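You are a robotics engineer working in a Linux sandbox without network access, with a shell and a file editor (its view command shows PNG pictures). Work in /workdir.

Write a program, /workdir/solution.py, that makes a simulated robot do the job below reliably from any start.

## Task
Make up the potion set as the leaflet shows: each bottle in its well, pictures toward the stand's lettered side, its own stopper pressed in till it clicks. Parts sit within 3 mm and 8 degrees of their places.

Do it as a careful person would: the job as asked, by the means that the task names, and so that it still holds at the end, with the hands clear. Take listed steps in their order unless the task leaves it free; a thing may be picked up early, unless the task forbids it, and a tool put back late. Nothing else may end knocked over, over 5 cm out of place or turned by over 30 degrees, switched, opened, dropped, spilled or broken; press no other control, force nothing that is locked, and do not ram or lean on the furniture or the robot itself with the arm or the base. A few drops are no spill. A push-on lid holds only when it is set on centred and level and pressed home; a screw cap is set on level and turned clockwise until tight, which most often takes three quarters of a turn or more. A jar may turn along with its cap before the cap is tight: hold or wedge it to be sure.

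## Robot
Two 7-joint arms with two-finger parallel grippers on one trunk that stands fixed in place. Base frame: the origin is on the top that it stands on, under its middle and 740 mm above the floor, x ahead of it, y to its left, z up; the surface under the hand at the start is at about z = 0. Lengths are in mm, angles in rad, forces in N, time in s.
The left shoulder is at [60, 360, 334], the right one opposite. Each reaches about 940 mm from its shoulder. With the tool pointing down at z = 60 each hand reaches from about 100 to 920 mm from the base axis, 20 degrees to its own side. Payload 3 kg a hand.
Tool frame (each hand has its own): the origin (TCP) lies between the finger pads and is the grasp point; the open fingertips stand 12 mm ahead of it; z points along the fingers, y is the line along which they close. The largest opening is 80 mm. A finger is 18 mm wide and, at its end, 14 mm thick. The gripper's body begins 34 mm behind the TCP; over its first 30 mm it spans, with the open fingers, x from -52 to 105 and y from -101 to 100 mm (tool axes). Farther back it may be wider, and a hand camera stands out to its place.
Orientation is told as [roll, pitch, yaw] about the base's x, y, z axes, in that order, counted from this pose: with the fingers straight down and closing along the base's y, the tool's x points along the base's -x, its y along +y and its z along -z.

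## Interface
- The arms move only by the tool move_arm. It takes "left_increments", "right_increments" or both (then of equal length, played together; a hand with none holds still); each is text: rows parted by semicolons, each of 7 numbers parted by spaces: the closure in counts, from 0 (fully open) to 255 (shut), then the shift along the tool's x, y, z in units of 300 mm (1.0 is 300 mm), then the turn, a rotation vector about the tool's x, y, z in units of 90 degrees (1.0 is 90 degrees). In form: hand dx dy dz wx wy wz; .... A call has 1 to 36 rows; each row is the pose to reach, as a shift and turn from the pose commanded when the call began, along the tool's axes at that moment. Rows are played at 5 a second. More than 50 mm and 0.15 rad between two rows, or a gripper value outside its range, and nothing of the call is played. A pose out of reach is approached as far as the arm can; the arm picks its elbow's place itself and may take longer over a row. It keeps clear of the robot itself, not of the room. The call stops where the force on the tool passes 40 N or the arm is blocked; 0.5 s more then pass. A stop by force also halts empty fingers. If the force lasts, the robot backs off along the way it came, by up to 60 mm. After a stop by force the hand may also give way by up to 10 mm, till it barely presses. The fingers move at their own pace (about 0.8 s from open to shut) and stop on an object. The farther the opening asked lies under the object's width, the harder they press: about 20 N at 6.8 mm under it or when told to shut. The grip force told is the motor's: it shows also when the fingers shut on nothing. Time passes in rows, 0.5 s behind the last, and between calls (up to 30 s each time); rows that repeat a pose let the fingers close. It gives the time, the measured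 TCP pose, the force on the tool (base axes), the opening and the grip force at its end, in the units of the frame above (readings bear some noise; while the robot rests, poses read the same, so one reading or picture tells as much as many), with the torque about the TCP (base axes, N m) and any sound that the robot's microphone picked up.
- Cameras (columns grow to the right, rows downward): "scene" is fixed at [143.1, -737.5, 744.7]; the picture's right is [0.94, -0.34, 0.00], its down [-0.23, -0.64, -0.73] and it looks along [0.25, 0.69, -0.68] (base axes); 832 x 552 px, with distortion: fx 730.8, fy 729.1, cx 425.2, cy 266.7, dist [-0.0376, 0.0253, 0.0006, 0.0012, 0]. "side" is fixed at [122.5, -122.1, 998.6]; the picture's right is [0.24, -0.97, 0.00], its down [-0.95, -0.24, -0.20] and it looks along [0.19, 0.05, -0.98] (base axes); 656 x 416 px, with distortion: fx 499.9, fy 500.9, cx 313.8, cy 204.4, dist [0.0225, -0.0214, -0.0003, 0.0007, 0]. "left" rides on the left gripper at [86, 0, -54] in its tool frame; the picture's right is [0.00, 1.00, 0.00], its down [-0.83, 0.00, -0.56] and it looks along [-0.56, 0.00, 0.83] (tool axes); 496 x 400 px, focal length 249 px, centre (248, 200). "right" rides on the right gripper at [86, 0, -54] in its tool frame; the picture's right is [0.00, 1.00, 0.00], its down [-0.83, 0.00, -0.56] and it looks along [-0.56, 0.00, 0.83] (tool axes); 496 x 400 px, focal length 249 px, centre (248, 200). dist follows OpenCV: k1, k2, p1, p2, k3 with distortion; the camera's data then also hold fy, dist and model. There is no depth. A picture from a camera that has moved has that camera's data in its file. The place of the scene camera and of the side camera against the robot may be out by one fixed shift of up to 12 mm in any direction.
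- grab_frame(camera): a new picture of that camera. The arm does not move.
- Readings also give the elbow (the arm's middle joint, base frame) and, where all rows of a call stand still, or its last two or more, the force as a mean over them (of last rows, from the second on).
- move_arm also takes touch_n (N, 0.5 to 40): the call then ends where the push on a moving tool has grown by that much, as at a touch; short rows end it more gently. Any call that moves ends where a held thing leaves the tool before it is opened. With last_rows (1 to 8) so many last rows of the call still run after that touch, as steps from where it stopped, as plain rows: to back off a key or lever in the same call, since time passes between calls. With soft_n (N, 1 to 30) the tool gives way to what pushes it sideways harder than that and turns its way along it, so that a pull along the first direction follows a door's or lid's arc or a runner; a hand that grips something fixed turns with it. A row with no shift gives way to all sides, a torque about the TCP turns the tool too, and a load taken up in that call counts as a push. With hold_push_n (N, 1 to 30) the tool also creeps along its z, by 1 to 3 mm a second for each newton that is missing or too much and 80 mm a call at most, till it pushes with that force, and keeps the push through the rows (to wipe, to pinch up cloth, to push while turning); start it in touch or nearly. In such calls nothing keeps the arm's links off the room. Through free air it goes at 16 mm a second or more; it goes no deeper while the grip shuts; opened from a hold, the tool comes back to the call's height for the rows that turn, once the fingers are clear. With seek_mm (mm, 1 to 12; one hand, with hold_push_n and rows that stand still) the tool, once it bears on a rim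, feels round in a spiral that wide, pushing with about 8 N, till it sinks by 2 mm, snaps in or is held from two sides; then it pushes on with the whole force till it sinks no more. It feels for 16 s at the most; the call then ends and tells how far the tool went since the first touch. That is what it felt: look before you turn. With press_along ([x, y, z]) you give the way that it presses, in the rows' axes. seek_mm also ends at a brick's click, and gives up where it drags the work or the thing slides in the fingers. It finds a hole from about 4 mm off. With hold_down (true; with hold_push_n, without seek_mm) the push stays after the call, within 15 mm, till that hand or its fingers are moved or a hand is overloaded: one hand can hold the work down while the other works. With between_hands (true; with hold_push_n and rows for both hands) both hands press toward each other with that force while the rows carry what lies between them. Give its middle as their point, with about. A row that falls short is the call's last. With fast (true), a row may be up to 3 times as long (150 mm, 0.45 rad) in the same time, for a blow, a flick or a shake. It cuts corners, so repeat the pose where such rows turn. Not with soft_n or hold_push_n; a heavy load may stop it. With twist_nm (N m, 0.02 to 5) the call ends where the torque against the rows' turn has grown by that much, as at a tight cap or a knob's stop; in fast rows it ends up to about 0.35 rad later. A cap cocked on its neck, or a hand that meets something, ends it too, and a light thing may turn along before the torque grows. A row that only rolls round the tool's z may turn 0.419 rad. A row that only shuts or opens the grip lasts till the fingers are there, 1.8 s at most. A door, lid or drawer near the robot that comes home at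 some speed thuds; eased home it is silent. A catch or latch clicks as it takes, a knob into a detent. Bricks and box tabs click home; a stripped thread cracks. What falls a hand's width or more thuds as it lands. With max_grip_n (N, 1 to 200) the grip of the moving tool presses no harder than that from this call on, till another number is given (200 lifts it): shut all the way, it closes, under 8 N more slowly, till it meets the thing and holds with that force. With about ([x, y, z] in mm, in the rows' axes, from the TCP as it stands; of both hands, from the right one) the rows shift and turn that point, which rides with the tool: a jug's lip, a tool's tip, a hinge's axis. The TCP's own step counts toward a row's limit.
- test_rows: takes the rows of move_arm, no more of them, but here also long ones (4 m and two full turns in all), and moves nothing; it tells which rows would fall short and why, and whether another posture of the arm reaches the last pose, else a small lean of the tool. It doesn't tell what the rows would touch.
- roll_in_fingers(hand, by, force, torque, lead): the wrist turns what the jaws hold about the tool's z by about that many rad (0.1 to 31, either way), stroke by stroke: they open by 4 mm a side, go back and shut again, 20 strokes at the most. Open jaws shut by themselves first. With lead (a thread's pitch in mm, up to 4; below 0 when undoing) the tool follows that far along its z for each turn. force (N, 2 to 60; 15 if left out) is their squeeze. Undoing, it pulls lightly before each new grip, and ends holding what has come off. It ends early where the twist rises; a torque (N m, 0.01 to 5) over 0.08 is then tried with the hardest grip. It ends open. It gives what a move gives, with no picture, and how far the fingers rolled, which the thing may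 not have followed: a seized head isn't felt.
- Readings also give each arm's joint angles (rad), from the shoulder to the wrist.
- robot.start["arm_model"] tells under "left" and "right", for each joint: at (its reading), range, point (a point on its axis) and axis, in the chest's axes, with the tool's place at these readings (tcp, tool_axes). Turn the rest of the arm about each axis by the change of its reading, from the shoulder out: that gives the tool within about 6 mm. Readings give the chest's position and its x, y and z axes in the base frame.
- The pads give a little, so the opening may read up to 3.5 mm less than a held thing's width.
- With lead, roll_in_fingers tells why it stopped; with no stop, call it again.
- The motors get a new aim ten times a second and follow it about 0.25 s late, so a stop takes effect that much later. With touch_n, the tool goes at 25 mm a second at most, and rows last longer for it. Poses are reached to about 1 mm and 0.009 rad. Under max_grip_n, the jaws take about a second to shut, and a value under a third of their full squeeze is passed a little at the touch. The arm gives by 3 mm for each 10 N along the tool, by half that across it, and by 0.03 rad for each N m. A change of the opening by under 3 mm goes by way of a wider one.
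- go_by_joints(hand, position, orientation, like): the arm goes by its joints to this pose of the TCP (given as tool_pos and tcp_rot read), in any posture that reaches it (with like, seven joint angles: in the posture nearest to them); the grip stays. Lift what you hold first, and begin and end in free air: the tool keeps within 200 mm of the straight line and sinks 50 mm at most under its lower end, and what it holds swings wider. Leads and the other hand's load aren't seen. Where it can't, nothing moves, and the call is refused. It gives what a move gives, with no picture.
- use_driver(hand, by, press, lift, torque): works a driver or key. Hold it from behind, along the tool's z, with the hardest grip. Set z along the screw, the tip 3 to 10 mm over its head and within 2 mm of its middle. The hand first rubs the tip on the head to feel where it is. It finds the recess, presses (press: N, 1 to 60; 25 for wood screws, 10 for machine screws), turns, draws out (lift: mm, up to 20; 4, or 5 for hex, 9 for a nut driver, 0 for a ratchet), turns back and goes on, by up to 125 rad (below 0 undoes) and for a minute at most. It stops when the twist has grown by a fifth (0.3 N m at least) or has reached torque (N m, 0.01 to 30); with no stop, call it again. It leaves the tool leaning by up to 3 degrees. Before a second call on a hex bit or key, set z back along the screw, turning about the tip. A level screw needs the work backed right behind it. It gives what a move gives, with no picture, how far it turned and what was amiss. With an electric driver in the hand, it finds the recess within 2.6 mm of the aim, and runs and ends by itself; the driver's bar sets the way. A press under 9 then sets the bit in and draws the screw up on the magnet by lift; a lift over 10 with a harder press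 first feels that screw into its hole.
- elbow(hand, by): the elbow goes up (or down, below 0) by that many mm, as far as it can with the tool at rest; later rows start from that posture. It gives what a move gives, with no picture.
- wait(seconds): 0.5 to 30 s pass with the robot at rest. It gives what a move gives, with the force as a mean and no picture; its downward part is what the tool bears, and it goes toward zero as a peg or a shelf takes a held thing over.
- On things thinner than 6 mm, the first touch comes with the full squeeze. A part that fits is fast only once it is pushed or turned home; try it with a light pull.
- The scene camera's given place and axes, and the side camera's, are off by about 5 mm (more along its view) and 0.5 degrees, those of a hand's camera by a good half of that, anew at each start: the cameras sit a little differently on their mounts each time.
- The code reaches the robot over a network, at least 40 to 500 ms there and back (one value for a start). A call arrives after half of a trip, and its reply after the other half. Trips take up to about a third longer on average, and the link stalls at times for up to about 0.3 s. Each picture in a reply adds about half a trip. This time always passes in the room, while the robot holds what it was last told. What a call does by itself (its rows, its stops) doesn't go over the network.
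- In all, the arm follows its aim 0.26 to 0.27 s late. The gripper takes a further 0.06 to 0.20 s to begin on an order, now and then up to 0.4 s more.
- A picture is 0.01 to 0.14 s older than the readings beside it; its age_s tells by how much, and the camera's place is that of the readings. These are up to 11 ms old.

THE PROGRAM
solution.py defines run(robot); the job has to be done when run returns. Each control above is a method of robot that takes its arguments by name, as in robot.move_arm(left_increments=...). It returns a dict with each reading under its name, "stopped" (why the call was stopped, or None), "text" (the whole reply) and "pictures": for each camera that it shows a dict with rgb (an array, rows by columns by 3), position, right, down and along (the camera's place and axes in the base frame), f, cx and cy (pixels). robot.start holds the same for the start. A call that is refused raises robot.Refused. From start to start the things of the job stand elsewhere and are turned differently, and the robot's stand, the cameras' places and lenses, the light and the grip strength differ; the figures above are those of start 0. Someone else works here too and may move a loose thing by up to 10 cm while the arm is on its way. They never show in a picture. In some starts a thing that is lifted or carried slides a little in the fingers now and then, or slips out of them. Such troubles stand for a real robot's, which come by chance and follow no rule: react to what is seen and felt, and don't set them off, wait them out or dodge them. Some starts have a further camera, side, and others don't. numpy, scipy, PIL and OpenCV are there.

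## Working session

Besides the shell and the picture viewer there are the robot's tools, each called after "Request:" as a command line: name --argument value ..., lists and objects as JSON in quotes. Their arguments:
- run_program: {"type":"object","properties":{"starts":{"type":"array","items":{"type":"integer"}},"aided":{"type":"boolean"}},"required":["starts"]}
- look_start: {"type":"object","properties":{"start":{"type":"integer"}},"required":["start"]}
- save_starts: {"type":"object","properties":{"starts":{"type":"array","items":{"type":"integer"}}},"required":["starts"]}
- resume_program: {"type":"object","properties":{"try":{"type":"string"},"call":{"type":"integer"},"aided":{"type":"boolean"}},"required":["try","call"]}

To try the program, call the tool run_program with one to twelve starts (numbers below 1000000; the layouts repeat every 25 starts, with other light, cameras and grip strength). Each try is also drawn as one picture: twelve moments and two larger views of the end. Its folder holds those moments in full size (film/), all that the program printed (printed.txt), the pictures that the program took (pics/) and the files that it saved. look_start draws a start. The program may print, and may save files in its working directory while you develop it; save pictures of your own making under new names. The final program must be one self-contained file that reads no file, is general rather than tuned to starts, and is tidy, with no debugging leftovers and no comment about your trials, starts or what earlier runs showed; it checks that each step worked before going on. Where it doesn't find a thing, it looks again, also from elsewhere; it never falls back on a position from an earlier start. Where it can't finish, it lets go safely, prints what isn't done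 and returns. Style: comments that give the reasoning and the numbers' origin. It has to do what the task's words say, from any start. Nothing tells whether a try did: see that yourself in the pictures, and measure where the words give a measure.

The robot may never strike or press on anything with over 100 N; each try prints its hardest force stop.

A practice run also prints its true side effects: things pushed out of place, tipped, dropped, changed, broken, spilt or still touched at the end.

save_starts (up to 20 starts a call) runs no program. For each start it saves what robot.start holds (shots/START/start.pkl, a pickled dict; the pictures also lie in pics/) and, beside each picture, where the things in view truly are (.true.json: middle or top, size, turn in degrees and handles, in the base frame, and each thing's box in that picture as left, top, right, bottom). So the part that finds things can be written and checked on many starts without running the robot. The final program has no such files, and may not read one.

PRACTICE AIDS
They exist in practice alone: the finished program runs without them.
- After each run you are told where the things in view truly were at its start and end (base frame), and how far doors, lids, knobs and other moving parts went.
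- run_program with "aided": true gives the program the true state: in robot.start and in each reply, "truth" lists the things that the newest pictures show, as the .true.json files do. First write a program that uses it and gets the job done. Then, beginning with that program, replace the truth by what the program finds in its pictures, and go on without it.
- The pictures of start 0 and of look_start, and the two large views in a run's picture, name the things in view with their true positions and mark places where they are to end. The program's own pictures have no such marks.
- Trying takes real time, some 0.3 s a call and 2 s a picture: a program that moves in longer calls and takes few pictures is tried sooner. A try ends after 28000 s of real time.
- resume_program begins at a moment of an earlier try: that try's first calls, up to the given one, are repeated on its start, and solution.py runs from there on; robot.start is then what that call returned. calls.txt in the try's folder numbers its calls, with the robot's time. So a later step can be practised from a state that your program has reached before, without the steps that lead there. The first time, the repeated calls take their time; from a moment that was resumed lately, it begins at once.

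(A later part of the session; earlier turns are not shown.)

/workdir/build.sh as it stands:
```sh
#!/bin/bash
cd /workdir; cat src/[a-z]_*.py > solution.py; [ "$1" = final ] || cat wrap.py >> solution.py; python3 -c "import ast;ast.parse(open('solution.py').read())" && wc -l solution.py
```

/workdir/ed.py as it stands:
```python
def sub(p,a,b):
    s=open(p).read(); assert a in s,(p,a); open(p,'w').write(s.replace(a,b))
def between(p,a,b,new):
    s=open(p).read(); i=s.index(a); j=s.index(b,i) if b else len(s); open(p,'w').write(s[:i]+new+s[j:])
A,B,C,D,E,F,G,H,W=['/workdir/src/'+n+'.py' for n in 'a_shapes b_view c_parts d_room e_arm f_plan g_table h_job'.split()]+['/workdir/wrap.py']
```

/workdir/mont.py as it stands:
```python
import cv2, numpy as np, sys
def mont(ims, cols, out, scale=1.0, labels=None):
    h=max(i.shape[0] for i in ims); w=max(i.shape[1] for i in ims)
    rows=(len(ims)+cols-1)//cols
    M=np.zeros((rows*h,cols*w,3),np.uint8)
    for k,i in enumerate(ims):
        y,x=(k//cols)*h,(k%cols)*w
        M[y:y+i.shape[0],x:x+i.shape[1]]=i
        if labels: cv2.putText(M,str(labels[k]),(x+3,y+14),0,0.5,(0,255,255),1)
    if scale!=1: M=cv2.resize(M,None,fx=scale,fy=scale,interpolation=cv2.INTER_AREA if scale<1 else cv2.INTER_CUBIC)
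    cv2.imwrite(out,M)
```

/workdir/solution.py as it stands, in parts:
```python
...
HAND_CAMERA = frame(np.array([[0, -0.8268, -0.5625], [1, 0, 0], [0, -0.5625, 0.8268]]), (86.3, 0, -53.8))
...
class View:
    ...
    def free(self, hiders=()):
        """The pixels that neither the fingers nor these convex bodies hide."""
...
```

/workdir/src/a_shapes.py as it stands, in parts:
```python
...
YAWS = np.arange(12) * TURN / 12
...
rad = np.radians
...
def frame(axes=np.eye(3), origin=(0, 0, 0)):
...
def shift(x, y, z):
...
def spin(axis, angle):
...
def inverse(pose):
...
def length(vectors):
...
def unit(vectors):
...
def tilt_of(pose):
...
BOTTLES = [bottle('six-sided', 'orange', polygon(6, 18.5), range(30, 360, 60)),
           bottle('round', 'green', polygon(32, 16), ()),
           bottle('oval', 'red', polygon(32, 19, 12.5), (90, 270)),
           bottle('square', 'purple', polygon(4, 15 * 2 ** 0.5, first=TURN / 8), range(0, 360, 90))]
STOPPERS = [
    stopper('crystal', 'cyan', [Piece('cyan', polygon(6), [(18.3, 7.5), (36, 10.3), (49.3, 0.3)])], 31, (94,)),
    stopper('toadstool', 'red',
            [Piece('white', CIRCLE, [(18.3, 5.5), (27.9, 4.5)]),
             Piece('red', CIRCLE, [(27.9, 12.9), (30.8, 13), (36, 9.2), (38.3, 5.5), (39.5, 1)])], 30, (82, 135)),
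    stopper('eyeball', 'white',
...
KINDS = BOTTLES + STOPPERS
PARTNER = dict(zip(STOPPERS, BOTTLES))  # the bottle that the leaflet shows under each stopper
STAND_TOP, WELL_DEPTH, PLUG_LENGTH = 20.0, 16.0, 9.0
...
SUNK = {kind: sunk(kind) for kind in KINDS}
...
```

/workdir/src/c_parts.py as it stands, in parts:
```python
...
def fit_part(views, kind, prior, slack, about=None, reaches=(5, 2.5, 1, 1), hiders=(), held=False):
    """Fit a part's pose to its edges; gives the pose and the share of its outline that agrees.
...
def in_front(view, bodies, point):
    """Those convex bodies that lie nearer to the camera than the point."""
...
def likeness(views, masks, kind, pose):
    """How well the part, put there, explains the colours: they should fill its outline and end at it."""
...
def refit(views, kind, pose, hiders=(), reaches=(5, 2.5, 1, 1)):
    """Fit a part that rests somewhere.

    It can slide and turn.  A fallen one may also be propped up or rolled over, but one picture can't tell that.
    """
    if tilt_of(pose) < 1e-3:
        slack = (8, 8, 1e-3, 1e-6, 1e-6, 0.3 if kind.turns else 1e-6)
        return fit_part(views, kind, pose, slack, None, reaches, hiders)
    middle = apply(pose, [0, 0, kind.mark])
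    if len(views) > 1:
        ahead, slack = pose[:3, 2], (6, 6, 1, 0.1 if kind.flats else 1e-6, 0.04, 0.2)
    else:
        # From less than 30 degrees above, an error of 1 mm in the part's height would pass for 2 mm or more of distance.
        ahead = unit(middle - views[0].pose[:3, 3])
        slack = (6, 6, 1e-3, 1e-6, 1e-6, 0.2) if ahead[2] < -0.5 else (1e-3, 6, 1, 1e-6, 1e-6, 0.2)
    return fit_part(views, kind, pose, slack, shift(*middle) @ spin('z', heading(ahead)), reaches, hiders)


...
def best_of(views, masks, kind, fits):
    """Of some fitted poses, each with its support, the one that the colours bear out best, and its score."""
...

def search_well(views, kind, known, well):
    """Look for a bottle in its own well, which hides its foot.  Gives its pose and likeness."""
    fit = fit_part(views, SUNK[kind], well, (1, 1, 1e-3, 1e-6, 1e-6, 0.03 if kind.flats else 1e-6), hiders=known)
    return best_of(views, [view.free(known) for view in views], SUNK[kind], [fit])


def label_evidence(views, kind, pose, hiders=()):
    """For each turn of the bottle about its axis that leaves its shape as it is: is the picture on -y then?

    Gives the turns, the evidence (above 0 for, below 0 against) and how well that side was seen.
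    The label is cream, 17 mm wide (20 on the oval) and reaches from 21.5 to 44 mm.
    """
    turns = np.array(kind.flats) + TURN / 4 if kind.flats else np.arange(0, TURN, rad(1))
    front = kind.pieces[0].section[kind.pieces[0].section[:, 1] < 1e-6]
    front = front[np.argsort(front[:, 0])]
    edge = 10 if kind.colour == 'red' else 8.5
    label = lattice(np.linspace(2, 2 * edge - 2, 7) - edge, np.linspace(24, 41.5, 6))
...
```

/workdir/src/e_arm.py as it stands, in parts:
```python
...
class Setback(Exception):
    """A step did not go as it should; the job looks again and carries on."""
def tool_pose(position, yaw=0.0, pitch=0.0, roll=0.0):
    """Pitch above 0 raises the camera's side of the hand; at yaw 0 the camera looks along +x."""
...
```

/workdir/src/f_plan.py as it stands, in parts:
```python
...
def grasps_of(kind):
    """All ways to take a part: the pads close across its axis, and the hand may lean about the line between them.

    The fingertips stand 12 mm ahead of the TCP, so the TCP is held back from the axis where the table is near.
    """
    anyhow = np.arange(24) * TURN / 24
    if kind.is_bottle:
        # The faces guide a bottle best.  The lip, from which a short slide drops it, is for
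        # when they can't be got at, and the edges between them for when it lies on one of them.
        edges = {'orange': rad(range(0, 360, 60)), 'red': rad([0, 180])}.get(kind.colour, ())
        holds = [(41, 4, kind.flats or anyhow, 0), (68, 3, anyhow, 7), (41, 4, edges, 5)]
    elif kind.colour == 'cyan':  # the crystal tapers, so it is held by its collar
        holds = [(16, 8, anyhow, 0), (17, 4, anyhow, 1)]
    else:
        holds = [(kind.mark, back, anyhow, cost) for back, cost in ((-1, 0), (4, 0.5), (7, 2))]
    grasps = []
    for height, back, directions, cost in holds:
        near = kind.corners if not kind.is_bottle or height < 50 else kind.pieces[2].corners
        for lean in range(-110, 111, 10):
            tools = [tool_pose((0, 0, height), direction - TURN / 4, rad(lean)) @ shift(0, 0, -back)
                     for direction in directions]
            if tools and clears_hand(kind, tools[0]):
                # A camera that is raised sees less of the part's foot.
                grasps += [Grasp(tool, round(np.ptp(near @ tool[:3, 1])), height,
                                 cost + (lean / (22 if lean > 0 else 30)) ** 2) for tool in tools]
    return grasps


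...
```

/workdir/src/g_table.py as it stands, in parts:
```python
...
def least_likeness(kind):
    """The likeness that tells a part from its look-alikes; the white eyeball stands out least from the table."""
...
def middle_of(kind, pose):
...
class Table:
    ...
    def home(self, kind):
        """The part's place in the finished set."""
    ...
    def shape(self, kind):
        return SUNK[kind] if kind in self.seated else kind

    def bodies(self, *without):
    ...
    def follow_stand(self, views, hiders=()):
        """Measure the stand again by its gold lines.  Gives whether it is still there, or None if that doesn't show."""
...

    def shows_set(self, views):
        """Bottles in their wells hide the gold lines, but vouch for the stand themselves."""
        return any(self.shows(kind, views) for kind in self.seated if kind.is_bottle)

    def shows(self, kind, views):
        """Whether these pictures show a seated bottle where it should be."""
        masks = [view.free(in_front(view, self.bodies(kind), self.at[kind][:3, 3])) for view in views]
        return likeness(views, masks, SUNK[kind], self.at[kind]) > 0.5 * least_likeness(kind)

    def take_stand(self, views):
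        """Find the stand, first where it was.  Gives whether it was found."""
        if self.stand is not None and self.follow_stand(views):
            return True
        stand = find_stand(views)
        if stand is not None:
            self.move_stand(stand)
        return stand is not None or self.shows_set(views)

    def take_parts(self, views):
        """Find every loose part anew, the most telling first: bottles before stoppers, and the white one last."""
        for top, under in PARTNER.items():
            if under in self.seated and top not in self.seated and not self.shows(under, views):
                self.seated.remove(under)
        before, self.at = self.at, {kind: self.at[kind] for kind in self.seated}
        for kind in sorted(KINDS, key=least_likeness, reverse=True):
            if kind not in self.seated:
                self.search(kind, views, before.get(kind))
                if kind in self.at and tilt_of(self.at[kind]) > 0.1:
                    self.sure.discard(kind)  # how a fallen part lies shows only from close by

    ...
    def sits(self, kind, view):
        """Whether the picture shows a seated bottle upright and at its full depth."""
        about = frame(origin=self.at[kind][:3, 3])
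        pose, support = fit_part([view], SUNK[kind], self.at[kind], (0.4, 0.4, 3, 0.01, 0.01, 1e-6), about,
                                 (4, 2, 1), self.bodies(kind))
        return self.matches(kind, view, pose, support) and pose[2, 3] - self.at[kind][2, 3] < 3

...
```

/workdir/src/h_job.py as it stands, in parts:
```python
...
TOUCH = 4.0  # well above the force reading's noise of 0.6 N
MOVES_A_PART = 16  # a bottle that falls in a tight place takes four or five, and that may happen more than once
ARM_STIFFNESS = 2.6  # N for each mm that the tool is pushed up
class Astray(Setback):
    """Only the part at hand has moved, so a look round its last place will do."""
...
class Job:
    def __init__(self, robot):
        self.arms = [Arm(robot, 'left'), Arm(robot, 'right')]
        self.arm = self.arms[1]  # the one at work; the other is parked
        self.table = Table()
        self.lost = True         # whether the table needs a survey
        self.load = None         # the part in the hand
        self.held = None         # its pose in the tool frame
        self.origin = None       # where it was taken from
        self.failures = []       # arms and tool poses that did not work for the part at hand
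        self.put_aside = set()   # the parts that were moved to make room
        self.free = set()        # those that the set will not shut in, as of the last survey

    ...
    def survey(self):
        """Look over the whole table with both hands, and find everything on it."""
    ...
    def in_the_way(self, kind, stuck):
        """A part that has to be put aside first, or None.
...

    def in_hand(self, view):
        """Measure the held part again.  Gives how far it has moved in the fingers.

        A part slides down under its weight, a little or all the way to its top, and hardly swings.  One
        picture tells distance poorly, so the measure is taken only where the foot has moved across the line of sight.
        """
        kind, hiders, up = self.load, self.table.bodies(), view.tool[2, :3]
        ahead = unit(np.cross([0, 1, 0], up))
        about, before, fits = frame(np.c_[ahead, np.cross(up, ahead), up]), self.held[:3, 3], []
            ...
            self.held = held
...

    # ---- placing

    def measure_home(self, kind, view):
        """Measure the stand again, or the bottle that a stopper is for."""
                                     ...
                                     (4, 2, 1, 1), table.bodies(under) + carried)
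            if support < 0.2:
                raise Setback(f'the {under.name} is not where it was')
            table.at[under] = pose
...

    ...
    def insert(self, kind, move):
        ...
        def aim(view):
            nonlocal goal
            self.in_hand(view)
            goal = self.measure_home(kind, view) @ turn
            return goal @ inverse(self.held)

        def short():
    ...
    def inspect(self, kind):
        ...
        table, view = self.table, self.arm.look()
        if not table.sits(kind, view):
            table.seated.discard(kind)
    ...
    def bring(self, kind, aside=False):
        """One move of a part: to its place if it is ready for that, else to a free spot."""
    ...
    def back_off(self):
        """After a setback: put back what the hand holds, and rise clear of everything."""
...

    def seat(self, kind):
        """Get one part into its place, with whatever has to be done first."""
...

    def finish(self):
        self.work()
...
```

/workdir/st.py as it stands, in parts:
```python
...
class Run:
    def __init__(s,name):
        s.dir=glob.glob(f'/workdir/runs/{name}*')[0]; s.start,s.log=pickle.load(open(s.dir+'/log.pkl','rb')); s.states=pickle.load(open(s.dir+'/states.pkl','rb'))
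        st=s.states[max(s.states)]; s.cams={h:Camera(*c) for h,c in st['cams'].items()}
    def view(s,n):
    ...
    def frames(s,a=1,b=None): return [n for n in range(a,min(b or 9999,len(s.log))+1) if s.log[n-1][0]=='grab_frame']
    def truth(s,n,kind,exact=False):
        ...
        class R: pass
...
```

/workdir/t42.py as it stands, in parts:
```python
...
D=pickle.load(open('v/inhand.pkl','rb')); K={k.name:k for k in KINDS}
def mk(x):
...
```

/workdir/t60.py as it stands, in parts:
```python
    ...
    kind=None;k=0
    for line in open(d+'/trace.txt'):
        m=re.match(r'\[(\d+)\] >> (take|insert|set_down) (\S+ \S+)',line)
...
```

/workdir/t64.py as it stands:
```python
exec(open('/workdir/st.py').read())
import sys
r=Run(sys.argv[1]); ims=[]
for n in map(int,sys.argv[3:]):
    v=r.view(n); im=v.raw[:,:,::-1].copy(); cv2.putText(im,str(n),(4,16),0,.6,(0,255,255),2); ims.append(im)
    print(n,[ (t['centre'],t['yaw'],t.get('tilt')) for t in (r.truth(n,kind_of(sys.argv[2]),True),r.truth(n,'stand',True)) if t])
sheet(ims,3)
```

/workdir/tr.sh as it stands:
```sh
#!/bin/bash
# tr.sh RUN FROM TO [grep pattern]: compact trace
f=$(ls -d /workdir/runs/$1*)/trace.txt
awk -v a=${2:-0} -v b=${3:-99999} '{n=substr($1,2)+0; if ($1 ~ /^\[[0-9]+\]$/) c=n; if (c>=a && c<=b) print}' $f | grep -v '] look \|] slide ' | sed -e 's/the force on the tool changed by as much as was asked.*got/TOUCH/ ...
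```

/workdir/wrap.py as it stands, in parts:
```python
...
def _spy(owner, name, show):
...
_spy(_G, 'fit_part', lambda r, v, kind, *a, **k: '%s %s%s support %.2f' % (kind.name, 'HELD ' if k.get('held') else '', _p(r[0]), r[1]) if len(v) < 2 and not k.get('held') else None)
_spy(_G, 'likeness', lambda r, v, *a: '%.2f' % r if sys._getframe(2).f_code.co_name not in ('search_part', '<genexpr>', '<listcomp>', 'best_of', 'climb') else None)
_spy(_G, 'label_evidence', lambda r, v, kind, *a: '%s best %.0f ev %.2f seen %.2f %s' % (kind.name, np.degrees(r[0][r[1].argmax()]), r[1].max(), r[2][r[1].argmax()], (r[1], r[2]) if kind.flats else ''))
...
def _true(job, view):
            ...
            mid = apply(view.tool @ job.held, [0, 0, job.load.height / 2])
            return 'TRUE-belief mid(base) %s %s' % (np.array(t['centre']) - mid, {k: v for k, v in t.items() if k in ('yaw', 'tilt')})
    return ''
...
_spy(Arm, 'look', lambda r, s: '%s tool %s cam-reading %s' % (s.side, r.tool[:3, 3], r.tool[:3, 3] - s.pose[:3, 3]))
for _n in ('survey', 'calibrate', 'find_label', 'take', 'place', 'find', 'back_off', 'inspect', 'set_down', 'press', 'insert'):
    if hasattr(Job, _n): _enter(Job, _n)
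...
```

```bash
cd /workdir && W=215 ./tr.sh 025_start119 360 392 'move|fit_part|in_hand' | sed -E "s/\['hardest.*//; s/TRUE-belief mid\(base\)/ERR/; s/'press_along.*\]\}//"; W=215 ./tr.sh 025_start119 470 490 'move|fit_part|in_hand' | sed -E "s/\['hardest.*//; s/TRUE-belief mid\(base\)/ERR/; s/'press_along.*\]\}//"; python3 t64.py 025_start119 'oval bottle' 374 378 384 476 480 589
```

```text
[360] move right 26 {} t 637.8 [217.9, 12.5, 69.7] [-0.005, 0.501, -2.895] F [-0.4, 0.1, 0.0] w 32.7 0.0 
[361] fit_part eyeball stopper [248.91 21.72 9.86] yaw -166.4 tilt 88.8 support 0.76
[362] move right 2 T t 639.7 [219.8, 15.7, 64.9] [0.002, 0.508, -2.902] F [-1.1, 0.4, 0.8] w 32.7 0.1 
[363] fit_part eyeball stopper [248.8 21.94 9.86] yaw -166.3 tilt 88.8 support 0.73
[364] move right 9 T t 643.1 [217.9, 13.8, 33.3] [-0.003, 0.501, -2.895] F [-0.5, 0.4, -0.4] w 32.7 0.0 
[365] fit_part eyeball stopper [249.04 21.7 9.86] yaw -166.7 tilt 88.8 support 0.82
[366] move right 5 T t 645.6 [219.5, 13.9, 16.4] [-0.003, 0.503, -2.904] F [0.2, 0.1, -1.3] w 32.7 0.1 
[367] fit_part eyeball stopper [248.92 21.78 9.86] yaw -166.5 tilt 88.8 support 0.72
[368] move right 2 {} t 647.9 [219.4, 13.9, 16.5] [-0.003, 0.501, -2.913] F [-0.1, -0.5, 0.2] w 19.9 36.7 
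[369] move right 6 {} t 650.0 [219.6, 14.9, 52.8] [-0.003, 0.501, -2.913] F [0.3, -0.8, -0.9] w 19.9 36.9 
[370] in_hand belief [24.55 0. 20.67] yaw 180.0 tilt 120.0 ERR [1.13 0.27 0.42] {'yaw': 106.0, 'tilt': 89} moved 0.0
[373] move right 27 {} t 658.3 [372.2, -80.3, 119.5] [0.007, -1.045, 2.615] F [-0.1, -0.1, -0.5] w 19.5 37.4 
[374] in_hand belief [24.55 0. 20.67] yaw 180.0 tilt 120.0 ERR [ 1.84 2.38 -3.48] {'yaw': 129.0, 'tilt': 19} moved 0.0
[374] fit_part oval bottle [369.08 -77.24 4. ] yaw -90.1 tilt 0.0 support 0.55
[375] move right 2 T t 660.4 [374.7, -80.6, 115.4] [0.007, -1.046, 2.613] F [-0.8, -0.2, -0.1] w 19.5 37.0 
[376] in_hand belief [24.55 0. 20.67] yaw 180.0 tilt 120.0 ERR [ 2.62 1.86 -4.59] {'yaw': 129.0, 'tilt': 19} moved 0.0
[376] fit_part oval bottle [368.69 -77.18 4. ] yaw -90.1 tilt 0.0 support 0.61
[377] move right 2 T t 662.5 [374.2, -79.5, 110.1] [-0.01, -1.047, 2.62] F [0.0, -0.7, -0.2] w 19.5 36.8 
[378] in_hand belief [24.55 0. 20.67] yaw 180.0 tilt 120.0 ERR [ 1.84 2.43 -4.28] {'yaw': 128.0, 'tilt': 20} moved 0.0
[378] fit_part oval bottle [368.89 -77.28 4. ] yaw -90.1 tilt 0.0 support 0.66
[379] move right 1 T t 664.4 [374.1, -80.3, 109.5] [-0.014, -1.047, 2.63] F [0.9, 0.3, 3.1] w 19.5 36.7 
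[380] move right 12 T t 665.8 [374.1, -80.5, 109.4] [-0.01, -1.047, 2.628] F [-0.2, 0.9, 1.8] w 19.5 37.3 ["stopped in row 3 (right hand): TOUCH"]
[381] move right 2 {'hold_push_n': 10, 'seek_mm': 3,  t 683.3 [373.5, -78.1, 102.8] [0.002, -1.052, 2.632] F [-0.1, -1.5, 4.3] w 19.5 36
[382] move right 8 T t 684.6 [373.6, -78.2, 102.9] [0.002, -1.052, 2.63] F [-0.9, -0.1, 0.5] w 19.5 36.5 ["stopped in row 2 (right hand): TOUCH"]
[383] move right 3 {} t 686.1 [372.2, -78.1, 117.3] [0.0, -1.053, 2.632] F [-0.8, 0.0, -0.3] w 19.5 37.0 
[384] in_hand belief [24.55 0. 20.67] yaw 180.0 tilt 120.0 ERR [ 1.81 2. -4.41] {'yaw': 129.0, 'tilt': 19} moved 0.0
[384] fit_part oval bottle [369.5 -76.94 4. ] yaw -90.1 tilt 0.0 support 0.08
[387] move right 29 {} t 694.9 [219.9, 14.5, 29.8] [0.002, 0.506, -2.897] F [0.6, -0.3, 0.0] w 19.5 36.9 
[388] in_hand belief [24.55 0. 20.67] yaw 180.0 tilt 120.0 ERR [4.87 3.56 0.91] {'yaw': 121.0, 'tilt': 91} moved 0.0
[389] move right 2 T t 696.9 [219.0, 13.9, 21.5] [-0.004, 0.499, -2.901] F [0.5, 0.3, 0.0] w 19.5 37.1 
[390] move right 7 T t 699.0 [218.9, 14.1, 16.0] [-0.004, 0.499, -2.901] F [-0.2, -0.2, 0.7] w 19.5 37.3 ["stopped in row 6 (right hand): TOUCH"]
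[391] move right 2 {} t 700.7 [219.0, 14.0, 16.0] [-0.004, 0.499, -2.906] F [0.5, 0.1, 0.6] w 33.2 0.0 
[392] move right 6 {} t 702.8 [218.6, 13.7, 70.5] [-0.004, 0.499, -2.906] F [-1.2, 0.0, -0.5] w 33.2 0.1 
[470] move left 2 {} t 825.8 [224.3, 13.8, 16.2] [-0.007, 0.491, -2.576] F [-0.1, 0.6, 0.5] w 19.9 36.8 
[471] move left 6 {} t 827.9 [224.6, 14.1, 51.7] [-0.007, 0.491, -2.576] F [-0.4, -0.1, 0.2] w 19.9 37.6 
[472] in_hand belief [24.97 0. 20.94] yaw 180.0 tilt 120.0 ERR [0.26 0.71 0.45] {'yaw': 125.0, 'tilt': 89} moved 0.0
[475] move left 24 {} t 835.8 [378.2, -70.9, 121.9] [-0.005, -1.043, 2.634] F [0.2, 0.4, -0.8] w 19.9 36.8 
[476] in_hand belief [24.97 0. 20.94] yaw 180.0 tilt 120.0 ERR [ 0.2 0.69 -0.52] {'yaw': 128.0, 'tilt': 1} moved 0.0
[476] fit_part oval bottle [372.91 -69.76 4. ] yaw -89.7 tilt 0.0 support 0.23
[477] move left 2 T t 837.9 [377.8, -72.6, 115.3] [-0.005, -1.044, 2.623] F [0.4, 0.0, 0.1] w 19.9 37.2 
[478] in_hand belief [24.97 0. 20.94] yaw 180.0 tilt 120.0 ERR [ 0.02 0.2 -0.29] {'yaw': 128.0, 'tilt': 1} moved 0.0
[478] fit_part oval bottle [372.93 -69.83 4. ] yaw -89.7 tilt 0.0 support 0.21
[479] move left 2 T t 840.0 [378.0, -73.4, 111.1] [-0.003, -1.052, 2.622] F [1.3, 0.1, 0.1] w 19.9 37.6 
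[480] in_hand belief [24.97 0. 20.94] yaw 180.0 tilt 120.0 ERR [ 0.42 0.22 -0.34] {'yaw': 128.0, 'tilt': 1} moved 0.0
[480] fit_part oval bottle [372.56 -69.5 4. ] yaw -89.7 tilt 0.0 support 0.23
[481] move left 1 T t 842.0 [377.5, -71.1, 107.6] [-0.005, -1.043, 2.633] F [0.4, 0.1, -0.6] w 19.9 36.8 
[482] move left 11 T t 844.6 [379.0, -71.2, 98.9] [-0.005, -1.043, 2.632] F [-0.4, 0.2, -0.3] w 19.9 37.2 ["stopped in row 9 (left hand): TOUCH"]
[483] move left 2 {} t 846.1 [377.6, -71.6, 97.8] [-0.005, -1.043, 2.633] F [-0.3, 0.2, -1.6] w 19.9 37.0 
[484] move left 3 {} t 847.6 [378.0, -71.5, 97.0] [-0.007, -1.043, 2.634] F [0.5, 2.5, 2.3] w 19.9 36.7 
[485] move left 2 {} t 848.9 [379.0, -71.3, 96.2] [0.002, -1.046, 2.627] F [1.0, 0.7, 4.9] w 19.9 37.0 
[486] move left 2 {} t 850.2 [378.9, -71.5, 95.8] [0.002, -1.046, 2.627] F [2.0, 1.2, 11.2] w 19.9 37.2 
[487] move left 3 {} t 851.6 [379.4, -71.6, 95.0] [0.002, -1.046, 2.625] F [2.5, 1.8, 16.4] w 19.9 37.1 
[488] move left 4 {} t 853.3 [378.0, -71.5, 95.7] [0.002, -1.046, 2.627] F [0.6, -0.4, 2.3] w 19.9 36.6 
[489] move left 2 {'hold_push_n': 10, 'seek_mm': 3,  t 870.8 [376.7, -72.2, 94.0] [0.017, -1.047, 2.602] F [0.0, -0.7, 8.0] w 19.9 36.6
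[490] move left 2 T t 872.3 [377.3, -72.1, 95.0] [0.016, -1.049, 2.611] F [0.2, 0.2, 3.8] w 19.9 37.1 ["stopped in row 2 (left hand): TOUCH"]
374 [([369.0, -77.0, 39.0], -91.0, 0), ([369.0, -49.0, 10.0], -90.0, 0)]
378 [([369.0, -77.0, 39.0], -91.0, 0), ([369.0, -49.0, 10.0], -90.0, 0)]
384 [([373.0, -69.0, 53.0], -90.0, 1), ([373.0, -42.0, 10.0], -90.0, 0)]
476 [([369.0, -79.0, 47.0], -88.0, 21), ([373.0, -42.0, 10.0], -90.0, 0)]
480 [([369.0, -79.0, 47.0], -88.0, 21), ([373.0, -42.0, 10.0], -90.0, 0)]
589 [([358.0, -80.0, 46.0], -91.0, 20), ([362.0, -43.0, 10.0], -93.0, 0)]
```

View /workdir/v/a.png

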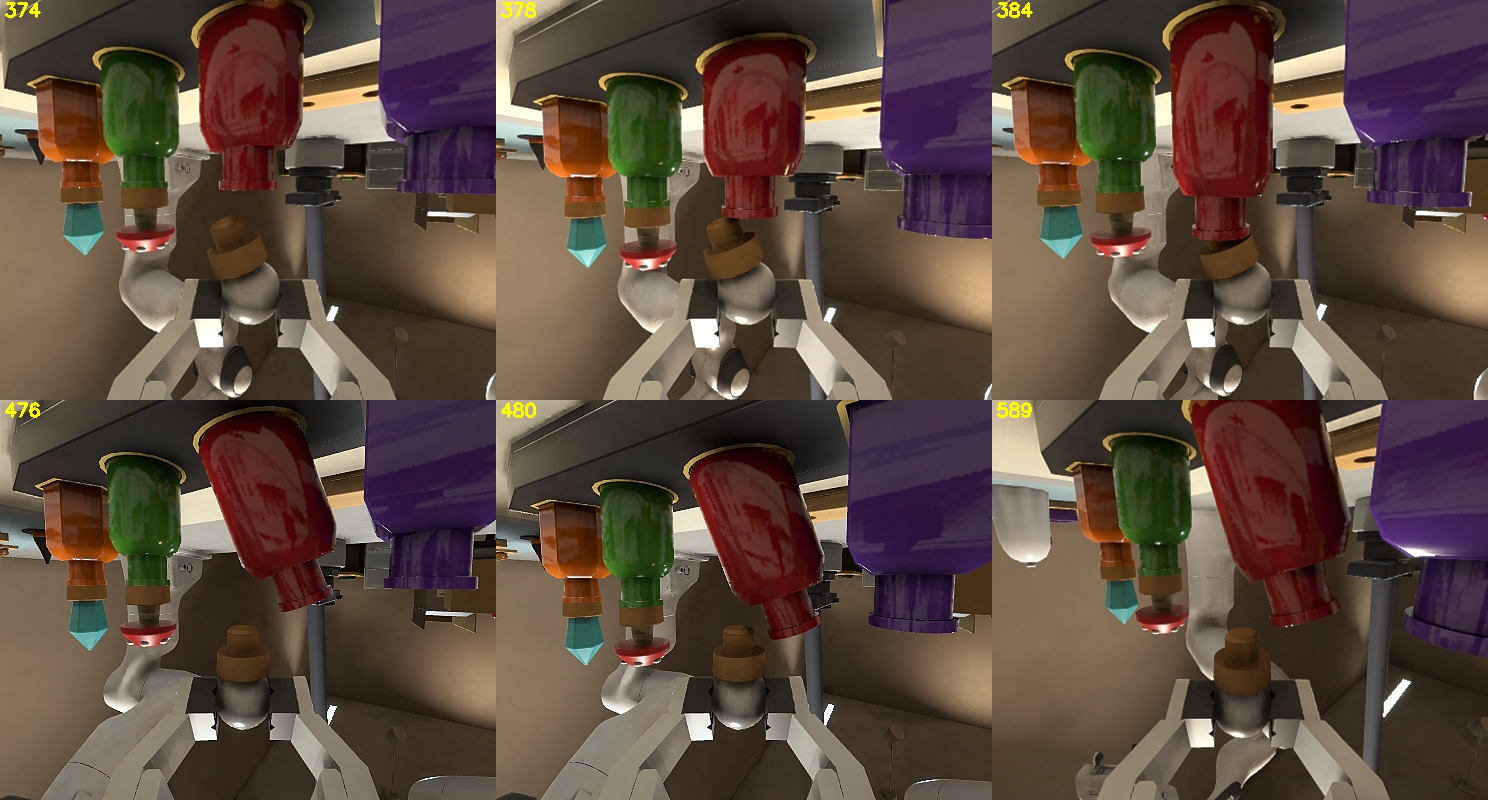

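```bash
cd /workdir && python3 - <<'E'
import glob,re,numpy as np
S=[];Ls=[]
for d in sorted(glob.glob('runs/02[2-5]*')):
    mode=None; L=open(d+'/trace.txt').read().split('\n')
    for i,l in enumerate(L):
        m=re.match(r'\[(\d+)\] >> (\S+) ?(.*)',l)
        if m: mode=(m[2],m[3])
        m=re.match(r'\[(\d+)\] fit_part (\S+ bottle).*support (\S+)',l)
        if m and mode[0]=='insert' and 'stopper' in mode[1]: S.append((float(m[3]),d[5:],m[1],m[2]))
S.sort(); print(len(S),np.percentile([s[0] for s in S],[2,5,10,25,50])); print(S[:22])
E
cat > t65.py <<'E'
exec(open('/workdir/st.py').read())
import re
for d in sorted(glob.glob('runs/02[2-5]*')):
    if not os.path.exists(d+'/states.pkl'): continue
    L=open(d+'/trace.txt').read(); r=None
    for a in [int(x) for x in re.findall(r'\[(\d+)\] >> survey',L)][1:]:
        r=r or Run(d[5:]); later=[c for c in r.states if c>a]
        if not later or min(later)-a>62: continue
        job=r.job(min(later)); tb=job.table; V=[r.view(n) for n in r.frames(a,min(later))]; out=[]
        for k in BOTTLES:
            if k in tb.seated:
                masks=[v.free(in_front(v,tb.bodies(k),tb.at[k][:3,3])) for v in V]
                t=r.truth(min(later),k)
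                P,s=fit_part(V,SUNK[k],tb.at[k],(1,1,1e-3,1e-6,1e-6,1e-6),hiders=tb.bodies(k))
                out.append('%s L%.2f (%.2f s%.2f)%s'%(k.name[:3],likeness(V,masks,SUNK[k],tb.at[k]),likeness(V,masks,SUNK[k],P),s,' TILT%d'%t['tilt'] if t['tilt']>3 else ''))
        if out: print(d[5:].replace('_start','_'),a,' '.join(out))
E
python3 t65.py
```

```text
254 [0.27  0.513 0.6   0.67  0.75 ]
[(0.08, '025_start119', '384', 'oval bottle'), (0.08, '025_start119', '589', 'oval bottle'), (0.21, '025_start119', '478', 'oval bottle'), (0.23, '025_start119', '476', 'oval bottle'), (0.23, '025_start119', '480', 'oval bottle'), (0.27, '025_start119', '679', 'oval bottle'), (0.27, '025_start119', '681', 'oval bottle'), (0.28, '025_start119', '677', 'oval bottle'), (0.3, '022_start18', '345', 'six-sided bottle'), (0.36, '022_start18', '347', 'six-sided bottle'), (0.47, '022_start18', '487', 'round bottle'), (0.5, '022_start18', '349', 'six-sided bottle'), (0.5, '023_start7', '250', 'round bottle'), (0.52, '025_start119', '779', 'oval bottle'), (0.53, '022_start18', '483', 'round bottle'), (0.53, '024_start117', '1422', 'oval bottle'), (0.54, '024_start117', '442', 'six-sided bottle'), (0.55, '025_start119', '374', 'oval bottle'), (0.56, '025_start122', '366', 'square bottle'), (0.56, '025_start122', '368', 'square bottle'), (0.57, '022_start18', '485', 'round bottle'), (0.57, '023_start5', '592', 'oval bottle')]
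022_18 383 six L0.81 (0.81 s0.82) rou L0.75 (0.74 s0.79) ova L0.62 (0.62 s0.84) squ L0.78 (0.81 s0.82)
022_23 302 six L0.65 (0.64 s0.85) rou L0.69 (0.69 s0.89) ova L0.51 (0.50 s0.75) squ L0.77 (0.78 s0.78)
023_10 409 six L0.71 (0.76 s0.87) rou L0.74 (0.77 s0.78) ova L0.69 (0.72 s0.73) squ L0.72 (0.72 s0.74)
023_5 136 six L0.72 (0.73 s0.93)
023_5 254 six L0.70 (0.72 s0.96) rou L0.71 (0.70 s0.83)
023_5 314 six L0.70 (0.72 s0.92) rou L0.72 (0.71 s0.85)
023_5 445 six L0.70 (0.73 s0.93) rou L0.73 (0.73 s0.85) ova L0.79 (0.80 s0.86)
024_111 220 six L0.81 (0.82 s0.70) rou L0.77 (0.78 s0.81)
024_111 320 six L0.81 (0.82 s0.75) rou L0.77 (0.77 s0.81)
024_111 466 six L0.74 (0.74 s0.57) rou L0.66 (0.67 s0.69)
024_111 525 six L0.73 (0.72 s0.61) rou L0.67 (0.67 s0.71)
024_111 714 six L0.70 (0.70 s0.41) rou L0.60 (0.60 s0.79) squ L0.68 (0.71 s0.82)
024_111 898 six L0.69 (0.69 s0.44) rou L0.60 (0.60 s0.80) ova L0.62 (0.62 s0.66) squ L0.67 (0.68 s0.75)
024_111 977 six L0.70 (0.70 s0.40) rou L0.60 (0.60 s0.76) ova L0.62 (0.62 s0.72) squ L0.65 (0.66 s0.76)
024_113 135 six L0.78 (0.79 s0.77)
024_114 184 six L0.72 (0.73 s0.79) rou L0.74 (0.75 s0.85)
024_115 257 six L0.63 (0.65 s0.74) rou L0.72 (0.72 s0.77) ova L0.72 (0.72 s0.75)
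024_117 239 six L0.70 (0.72 s0.88) rou L0.77 (0.78 s0.87) ova L0.82 (0.81 s0.86)
024_117 541 six L0.70 (0.74 s0.91) rou L0.74 (0.74 s0.85) ova L0.81 (0.81 s0.86) squ L0.79 (0.78 s0.83)
024_117 669 six L0.70 (0.73 s0.89) rou L0.74 (0.74 s0.85) ova L0.82 (0.81 s0.85) squ L0.78 (0.77 s0.83)
024_117 742 six L0.70 (0.75 s0.86) rou L0.73 (0.73 s0.82) ova L0.82 (0.81 s0.85) squ L0.79 (0.78 s0.80)
024_117 818 six L0.71 (0.75 s0.88) rou L0.73 (0.72 s0.88) ova L0.81 (0.81 s0.85) squ L0.81 (0.80 s0.80)
024_117 929 six L0.72 (0.76 s0.88) rou L0.74 (0.74 s0.86) ova L0.82 (0.81 s0.85) squ L0.79 (0.78 s0.83)
024_117 1019 six L0.71 (0.74 s0.87) rou L0.74 (0.74 s0.87) ova L0.82 (0.81 s0.85) squ L0.72 (0.72 s0.79)
024_117 1097 six L0.74 (0.76 s0.82) rou L0.71 (0.71 s0.87) ova L0.81 (0.81 s0.87) squ L0.76 (0.75 s0.83)
024_117 1246 six L0.72 (0.75 s0.87) rou L0.74 (0.74 s0.87) ova L0.82 (0.81 s0.85) squ L0.72 (0.72 s0.80)
024_117 1323 six L0.70 (0.72 s0.79) rou L0.74 (0.74 s0.83) ova L0.81 (0.81 s0.86) squ L0.73 (0.73 s0.80)
025_111 213 six L0.81 (0.82 s0.75) rou L0.80 (0.80 s0.85)
025_111 307 six L0.80 (0.81 s0.75) rou L0.79 (0.80 s0.88)
025_119 289 six L0.67 (0.68 s0.76) rou L0.69 (0.72 s0.74) ova L0.73 (0.74 s0.72) squ L0.74 (0.75 s0.78)
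025_119 393 six L0.66 (0.68 s0.71) rou L0.69 (0.73 s0.79) ova L0.47 (0.48 s0.40) TILT21 squ L0.68 (0.69 s0.69)
025_119 506 six L0.65 (0.68 s0.73) rou L0.66 (0.71 s0.75) ova L0.48 (0.48 s0.43) TILT20 squ L0.66 (0.67 s0.71)
025_119 598 six L0.65 (0.67 s0.78) rou L0.67 (0.71 s0.76) ova L0.48 (0.49 s0.45) TILT20 squ L0.65 (0.66 s0.70)
025_119 694 six L0.67 (0.69 s0.75) rou L0.68 (0.71 s0.82) ova L0.71 (0.71 s0.73) squ L0.71 (0.72 s0.76)
```

```bash
cd /workdir && cat > t66.py <<'E'
src=open('t42.py').read().split("if __name__")[0]; exec(src)
from multiprocessing import Pool
def both(view,kind,held,hiders):
    up=view.tool[2,:3]; ahead=unit(np.cross([0,1,0],up)); about=frame(np.c_[ahead,np.cross(up,ahead),up])
    mask=view.free(in_front(view,hiders,(view.tool@held)[:3,3])); out=[]
    for slack,re_,drop in (((0.6,.3,4,.02,.035,.04),(6,3,1.5,1),0),((2,.5,4,.3,.3,.3),(9,6,3,1.5,1),0)):
        P,s=fit_part([view],kind,shift(*-drop*up)@held,slack,about,re_,hiders,held=True)
        out.append((s,likeness([view],[mask],kind,view.tool@P),np.degrees(np.arccos(np.clip(P[:3,2]@held[:3,2],-1,1)))))
    return out
def work(i):
    x=D[i]; v=mk(x); T=x['true'].copy(); T[1,3]=0
    return i,both(v,K[x['kind']],T,x['hiders'])
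if __name__=='__main__':
    r=Run('025_start119'); k=STOPPERS[2]
    for n in (370,374,376,378,384,388,476):
        v=r.view(n); tb=r.job(n).table; tb.at.pop(k,None)
        held=inverse(tool_pose((0,0,28.4),0,rad(-60))@shift(0,0,-7)); print(n,held[:3,3],np.round(both(v,k,held,tb.bodies()),2).tolist())
    I=[i for i,x in enumerate(D) if x['tilt']<=1]
    with Pool(2) as p: R=p.map(work,I,8)
    A=np.array([r[1] for r in R]); tot=A[:,:,0]+A[:,:,1]
    print(len(A),'tight total',np.percentile(tot[:,0],[0,1,2,5,50]),'gain',np.percentile(tot[:,1]-tot[:,0],[50,90,99,100]))
    for j in np.argsort(tot[:,0])[:8]: x=D[R[j][0]]; print('low',x['run'],x['n'],x['kind'],A[j].round(2).tolist())
    for j in np.argsort(tot[:,0]-tot[:,1])[:8]: x=D[R[j][0]]; print('gain',x['run'],x['n'],x['kind'],A[j].round(2).tolist())
E
export OMP_NUM_THREADS=1 OPENBLAS_NUM_THREADS=1; time python3 t66.py
```

```text
370 [24.6  0.  21.2] [[0.83, 0.71, 1.69], [0.85, 0.71, 2.04]]
374 [24.6  0.  21.2] [[0.23, 0.21, 0.0], [0.93, 0.55, 19.87]]
376 [24.6  0.  21.2] [[0.23, 0.21, 0.15], [0.92, 0.56, 19.81]]
378 [24.6  0.  21.2] [[0.3, 0.17, 0.0], [0.91, 0.6, 19.6]]
384 [24.6  0.  21.2] [[0.28, 0.31, 0.0], [0.64, 0.47, 19.83]]
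388 [24.6  0.  21.2] [[0.27, 0.28, 0.38], [0.85, 0.7, 19.2]]
476 [24.6  0.  21.2] [[0.93, 0.47, 0.22], [0.96, 0.46, 0.55]]
533 tight total [0.81 0.91 0.93 1.02 1.34] gain [0.01 0.1  0.3  0.58]
low 017_start18 623 eyeball stopper [[0.87, -0.06, 0.34], [0.84, -0.07, 1.59]]
low 022_start23 297 crystal stopper [[0.35, 0.47, 0.37], [0.43, 0.46, 2.69]]
low 017_start18 621 eyeball stopper [[0.87, -0.04, 0.0], [0.88, -0.06, 1.13]]
low 024_start114 392 eyeball stopper [[0.77, 0.07, 0.98], [0.85, 0.07, 2.71]]
low 017_start18 619 eyeball stopper [[0.89, -0.0, 0.31], [0.87, -0.01, 0.89]]
low 024_start114 390 eyeball stopper [[0.83, 0.08, 0.64], [0.87, 0.08, 2.04]]
low 024_start114 388 eyeball stopper [[0.81, 0.09, 0.58], [0.84, 0.1, 1.7]]
low 022_start18 349 crystal stopper [[0.33, 0.58, 0.0], [0.68, 0.61, 12.6]]
gain 022_start23 376 crystal stopper [[0.33, 0.59, 0.23], [0.84, 0.67, 3.88]]
gain 022_start23 372 crystal stopper [[0.36, 0.62, 0.49], [0.78, 0.67, 4.66]]
gain 022_start18 349 crystal stopper [[0.33, 0.58, 0.0], [0.68, 0.61, 12.6]]
gain 017_start9 217 crystal stopper [[0.37, 0.65, 0.48], [0.73, 0.67, 12.56]]
gain 022_start18 345 crystal stopper [[0.33, 0.6, 0.0], [0.68, 0.62, 13.58]]
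gain 017_start16 221 crystal stopper [[0.63, 0.69, 0.62], [0.93, 0.69, 1.14]]
gain 023_start8 206 crystal stopper [[0.66, 0.73, 0.57], [0.94, 0.73, 1.95]]
gain 017_start16 223 crystal stopper [[0.65, 0.68, 0.71], [0.93, 0.68, 0.6]]
real	0m35.577s
user	1m4.287s
sys	0m3.409s
```

```bash
cd /workdir && python3 - <<'E'
from ed import *
between(H,'''    def in_hand(self, view):''','''    # ---- placing''','''    def fit_held(self, view, drop=0, swing=0.0):
        """Fit the held part, starting so much lower.  Gives the fit's merit, its support and the part's pose."""
        kind, hiders, up = self.load, self.table.bodies(), view.tool[2, :3]
        ahead = unit(np.cross([0, 1, 0], up))
        slack, reaches = ((2, 0.5, 4, swing, swing, swing), (9, 6, 3, 1.5, 1)) if swing else (
            (0.6, 0.3, 4, 0.02, 0.035, 0.04), (6, 3, 1.5, 1))
        held, support = fit_part([view], kind, shift(*-drop * up) @ self.held, slack,
                                 frame(np.c_[ahead, np.cross(up, ahead), up]), reaches, hiders, held=True)
        # Seen from above, an outline that is too low still finds edges, but leaves some of the colour outside.
        mask = view.free(in_front(view, hiders, (view.tool @ held)[:3, 3]))
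        return support + likeness([view], [mask], kind, view.tool @ held) - 0.08 * (drop > 0), support, held

    def in_hand(self, view):
        """Measure the held part again.  Gives how far it has moved in the fingers.

        A part slides down under its weight, a little or all the way to its top, and seldom swings.  One
        picture tells distance poorly, so the measure is taken only where the foot has moved across the line of sight.
        """
        before = self.held[:3, 3]
        _, support, held = max((self.fit_held(view, drop) for drop in (0, 7, 14, 21, 28)), key=score_of)
        if support > 0.35 and length(np.cross(held[:3, 3] - before, unit(before - HAND_CAMERA[:3, 3]))) > 1.3:
            self.held = held
        return length(self.held[:3, 3] - before)

    def has_swung(self, view):
        """Whether the held part is clearly askew, as a round head can get.  It would jam in its neck or well."""
        merit, _, held = self.fit_held(view, swing=0.3)
        return merit > self.fit_held(view)[0] + 0.5 and held[:3, 2] @ self.held[:3, 2] < np.cos(rad(8))

''')
sub(H,'''            self.in_hand(view)
            goal = self.measure_home(kind, view) @ turn''','''            self.in_hand(view)
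            if self.has_swung(view):
                raise Astray(f'the {kind.name} has swung in the fingers')
            goal = self.measure_home(kind, view) @ turn''')
sub(H,"            if support < 0.2:\n                raise Setback(f'the {under.name} is not where it was')","            if support < 0.33:\n                raise Setback(f'the {under.name} is not where it was')")
sub(H,'''        if not table.sits(kind, view):''','''        table.follow_stand([view])
        if not table.sits(kind, view):''')
sub(F,'''    else:
        holds = [(kind.mark, back, anyhow, cost) for back, cost in ((-1, 0), (4, 0.5), (7, 2))]''','''    elif kind.colour == 'white':  # a ball turns freely between the pads, unless they reach its collar too
        holds = [(24, back, anyhow, cost) for back, cost in ((3.4, 0), (7, 1.5))]
    else:
        holds = [(kind.mark, back, anyhow, cost) for back, cost in ((-1, 0), (4, 0.5), (7, 2))]''')
between(C,'''def search_well(''','''def label_evidence''','''def search_well(views, kind, known, well):
    """Look for a bottle in its own well, which hides its foot: seated, or jammed at a slant.

    Gives its pose and likeness.
    """
    shape = SUNK[kind]
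    fits = [refit(views, shape, well, known)]
    for yaw in YAWS[::3]:
        start = well @ shift(0, 0, WELL_DEPTH) @ spin('z', yaw) @ spin('y', 0.3) @ spin('z', -yaw) @ shift(0, 0, -8)
        pose, support = fit_part(views, shape, start, (3, 3, 3, 0.15, 0.15, 1e-6), hiders=known)
        if tilt_of(pose) > 0.15:
            fits.append((pose, support))
    return best_of(views, [view.free(known) for view in views], shape, fits)


''')
sub(C,'''    It can slide and turn.  A fallen one may also be propped up or rolled over, but one picture can't tell that.
    """
    if tilt_of(pose) < 1e-3:
        slack = (8, 8, 1e-3, 1e-6, 1e-6, 0.3 if kind.turns else 1e-6)''','''    It can slide and turn, in a well only by its play.  A fallen one may also
    be propped up or rolled over, but one picture can't tell that.
    """
    if tilt_of(pose) < 1e-3:
        play = 1 if kind in SUNK.values() else 8
        slack = (play, play, 1e-3, 1e-6, 1e-6, 0.035 * play if kind.turns else 1e-6)''')
sub(G,'''        return SUNK[kind] if kind in self.seated else kind
''','''        pose = self.at[kind]
        in_well = kind.is_bottle and length(pose[:3, 3] - self.home(kind)[:3, 3]) < 6
        return SUNK[kind] if in_well or kind in self.seated else kind
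''')
sub(G,'''            if under in self.seated and top not in self.seated and not self.shows(under, views):
                self.seated.remove(under)
''','''            if under in self.seated and top not in self.seated:
                pose, score = search_well(views, under, self.bodies(under), self.at[under])
                if score < 0.5 * least_likeness(under) or tilt_of(pose) > 0.1:
                    self.seated.remove(under)
''')
between(G,'''    def shows_set(self, views):''','''    def take_stand''','''    def shows_set(self, views):
        """Bottles in their wells hide the gold lines, but vouch for the stand themselves."""
        for kind in self.seated.intersection(BOTTLES):
            masks = [view.free(in_front(view, self.bodies(kind), self.at[kind][:3, 3])) for view in views]
            if likeness(views, masks, SUNK[kind], self.at[kind]) > 0.5 * least_likeness(kind):
                return True
        return False

''')
sub(G,'''(0.4, 0.4, 3, 0.01, 0.01, 1e-6), about,''','''(0.8, 0.8, 3, 0.01, 0.01, 1e-6), about,''')
sub(G,'''pose[2, 3] - self.at[kind][2, 3] < 3''','''pose[2, 3] - self.at[kind][2, 3] < 5''')
E
cat > t67.py <<'E'
exec(open('/workdir/st.py').read())
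import re,sys
for name in sys.argv[1:]:
    r=Run(name); L=open(r.dir+'/trace.txt').read()
    for a in [int(x) for x in re.findall(r'\[(\d+)\] >> survey',L)][1:]:
        later=[c for c in r.states if c>a]
        if not later or min(later)-a>62: continue
        job=r.job(min(later)); tb=job.table; V=[r.view(n) for n in r.frames(a,min(later))]; out=[]
        for k in BOTTLES:
            if k in tb.seated:
                t=r.truth(min(later),k); t0=time.time()
                P,s=search_well(V,k,tb.bodies(k),tb.at[k])
                out.append('%s %.2f t%.0f e%.0f%s'%(k.name[:3],s,np.degrees(tilt_of(P)),length(middle_of(k,P)-t['centre']),' TILT%d'%t['tilt'] if t['tilt']>3 else ''))
        if out: print(name,a,' | '.join(out),'%.1fs'%(time.time()-t0))
E
(python3 t67.py 025_start119 022_start23 024_start115 & python3 t67.py 024_start111 025_start111; wait)
```

```text
024_start111 220 six 0.72 t0 e1 | rou 0.72 t0 e1 0.7s
024_start111 320 six 0.74 t0 e1 | rou 0.71 t0 e1 0.7s
024_start111 466 six 0.61 t0 e1 | rou 0.59 t0 e0 1.0s
024_start111 525 six 0.61 t0 e1 | rou 0.59 t0 e0 1.1s
024_start111 714 six 0.53 t0 e2 | rou 0.55 t0 e1 | squ 0.66 t0 e1 0.8s
024_start111 898 six 0.54 t0 e2 | rou 0.56 t0 e0 | ova 0.54 t0 e1 | squ 0.61 t0 e1 0.6s
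024_start111 977 six 0.54 t0 e2 | rou 0.54 t9 e4 | ova 0.55 t0 e1 | squ 0.60 t0 e1 0.6s
025_start111 213 six 0.74 t0 e1 | rou 0.76 t0 e1 1.0s
025_start111 307 six 0.73 t0 e1 | rou 0.76 t0 e0 0.9s
025_start119 289 six 0.62 t0 e0 | rou 0.64 t0 e1 | ova 0.65 t0 e1 | squ 0.68 t0 e1 0.8s
025_start119 393 six 0.60 t0 e1 | rou 0.66 t0 e1 | ova 0.59 t20 e3 TILT21 | squ 0.61 t0 e1 0.9s
025_start119 506 six 0.60 t0 e1 | rou 0.63 t0 e2 | ova 0.55 t20 e3 TILT20 | squ 0.59 t0 e1 0.8s
025_start119 598 six 0.61 t0 e1 | rou 0.64 t0 e2 | ova 0.57 t19 e3 TILT20 | squ 0.58 t0 e1 0.8s
025_start119 694 six 0.62 t0 e1 | rou 0.66 t0 e1 | ova 0.63 t0 e1 | squ 0.65 t0 e0 0.9s
022_start23 302 six 0.60 t0 e1 | rou 0.64 t0 e1 | ova 0.44 t0 e1 | squ 0.74 t0 e1 0.6s
024_start115 257 six 0.58 t0 e1 | rou 0.65 t0 e1 | ova 0.64 t0 e1 0.7s
```

```bash
cd /workdir && python3 - <<'E'
from ed import *
sub(C,'''            fits.append((pose, support))
    return best_of(views, [view.free(known) for view in views], shape, fits)''','''            fits.append((pose, support - 0.3))  # with more freedom a fit always gets a little better
    return best_of(views, [view.free(known) for view in views], shape, fits)''')
between(H,'''    def seat(self, kind):''','''    def finish(self):''','''    def attempt(self, kind):
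        """One step toward a part's place: a survey, a move of what is in its way, or a move of its own."""
        table, other = self.table, None
        stuck, self.stuck = self.stuck, False
        try:
            if self.lost or kind not in table.at:
                self.survey()
            self.lost = False
            if kind is not self.next_part():  # the survey has shown that an earlier step is undone
                return
            if kind not in table.at:
                raise Setback(f'the {kind.name} is not to be seen')
            other = self.in_the_way(kind, stuck)
            if other:
                self.put_aside.add(other)
            self.bring(other or kind, aside=bool(other))
        except Setback as setback:
            print(f'Setback: {setback}.')
            table.sure.discard(other or kind)
            self.lost, self.stuck = not isinstance(setback, Astray), isinstance(setback, Stuck)
            self.back_off()

    def next_part(self):
        """The first part in the leaflet's order that is not in place, and has not been given up."""
        seated = self.table.seated
        return next((kind for kind in KINDS if kind not in seated and self.attempts[kind] > 0
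                     and (kind.is_bottle or PARTNER[kind] in seated)), None)

    def work(self):
        """Seat all parts.  One that was given up gets a second turn at the end, when the table is emptier."""
        for attempts in ATTEMPTS:
            self.attempts = dict.fromkeys(KINDS, attempts)
            while kind := self.next_part():
                self.attempt(kind)
                self.attempts[kind] -= 1

''')
sub(H,"MOVES_A_PART = 16  # a bottle that falls in a tight place takes four or five, and that may happen more than once","ATTEMPTS = (16, 6)  # for each part; a bottle that falls in a tight place takes five, and may fall again")
sub(H,'''        self.load = None         # the part in the hand
''','''        self.stuck = False       # whether the last step found no way to its part
        self.attempts = {}       # how many steps each part has left
        self.load = None         # the part in the hand
''')
sub(W,"for _n in ('survey',","_spy(Job, 'has_swung', lambda r, *a: 'YES' if r else None)\nfor _n in ('survey',")
sub(W,"not in ('search_part', '<genexpr>', '<listcomp>', 'best_of', 'climb')","not in ('search_part', '<genexpr>', '<listcomp>', 'best_of', 'climb', 'fit_held')")
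E
./build.sh; python3 --version; python3 -c "
exec(open('/workdir/dev.py').read())
g=grasps_of(STOPPERS[2]); print(len(g), sorted({(round(np.degrees(np.arcsin(x.tool[2,0]))),round(x.cost,1)) for x in g})[:30])"; echo "025_start119 335" > resume.txt; sed -n 335,337p runs/025_start119/calls.txt
```

```text
2245 solution.py
Python 3.13.15
335 566.8 s grab_frame
336 584.3 s test_rows
337 584.6 s test_rows
<string>:3: RuntimeWarning: invalid value encountered in arcsin
Traceback (most recent call last):
  File "<string>", line 3, in <module>
    g=grasps_of(STOPPERS[2]); print(len(g), sorted({(round(np.degrees(np.arcsin(x.tool[2,0]))),round(x.cost,1)) for x in g})[:30])
                                                     ~~~~~^^^^^^^^^^^^^^^^^^^^^^^^^^^^^^^^^^^^
ValueError: cannot convert float NaN to integer
```

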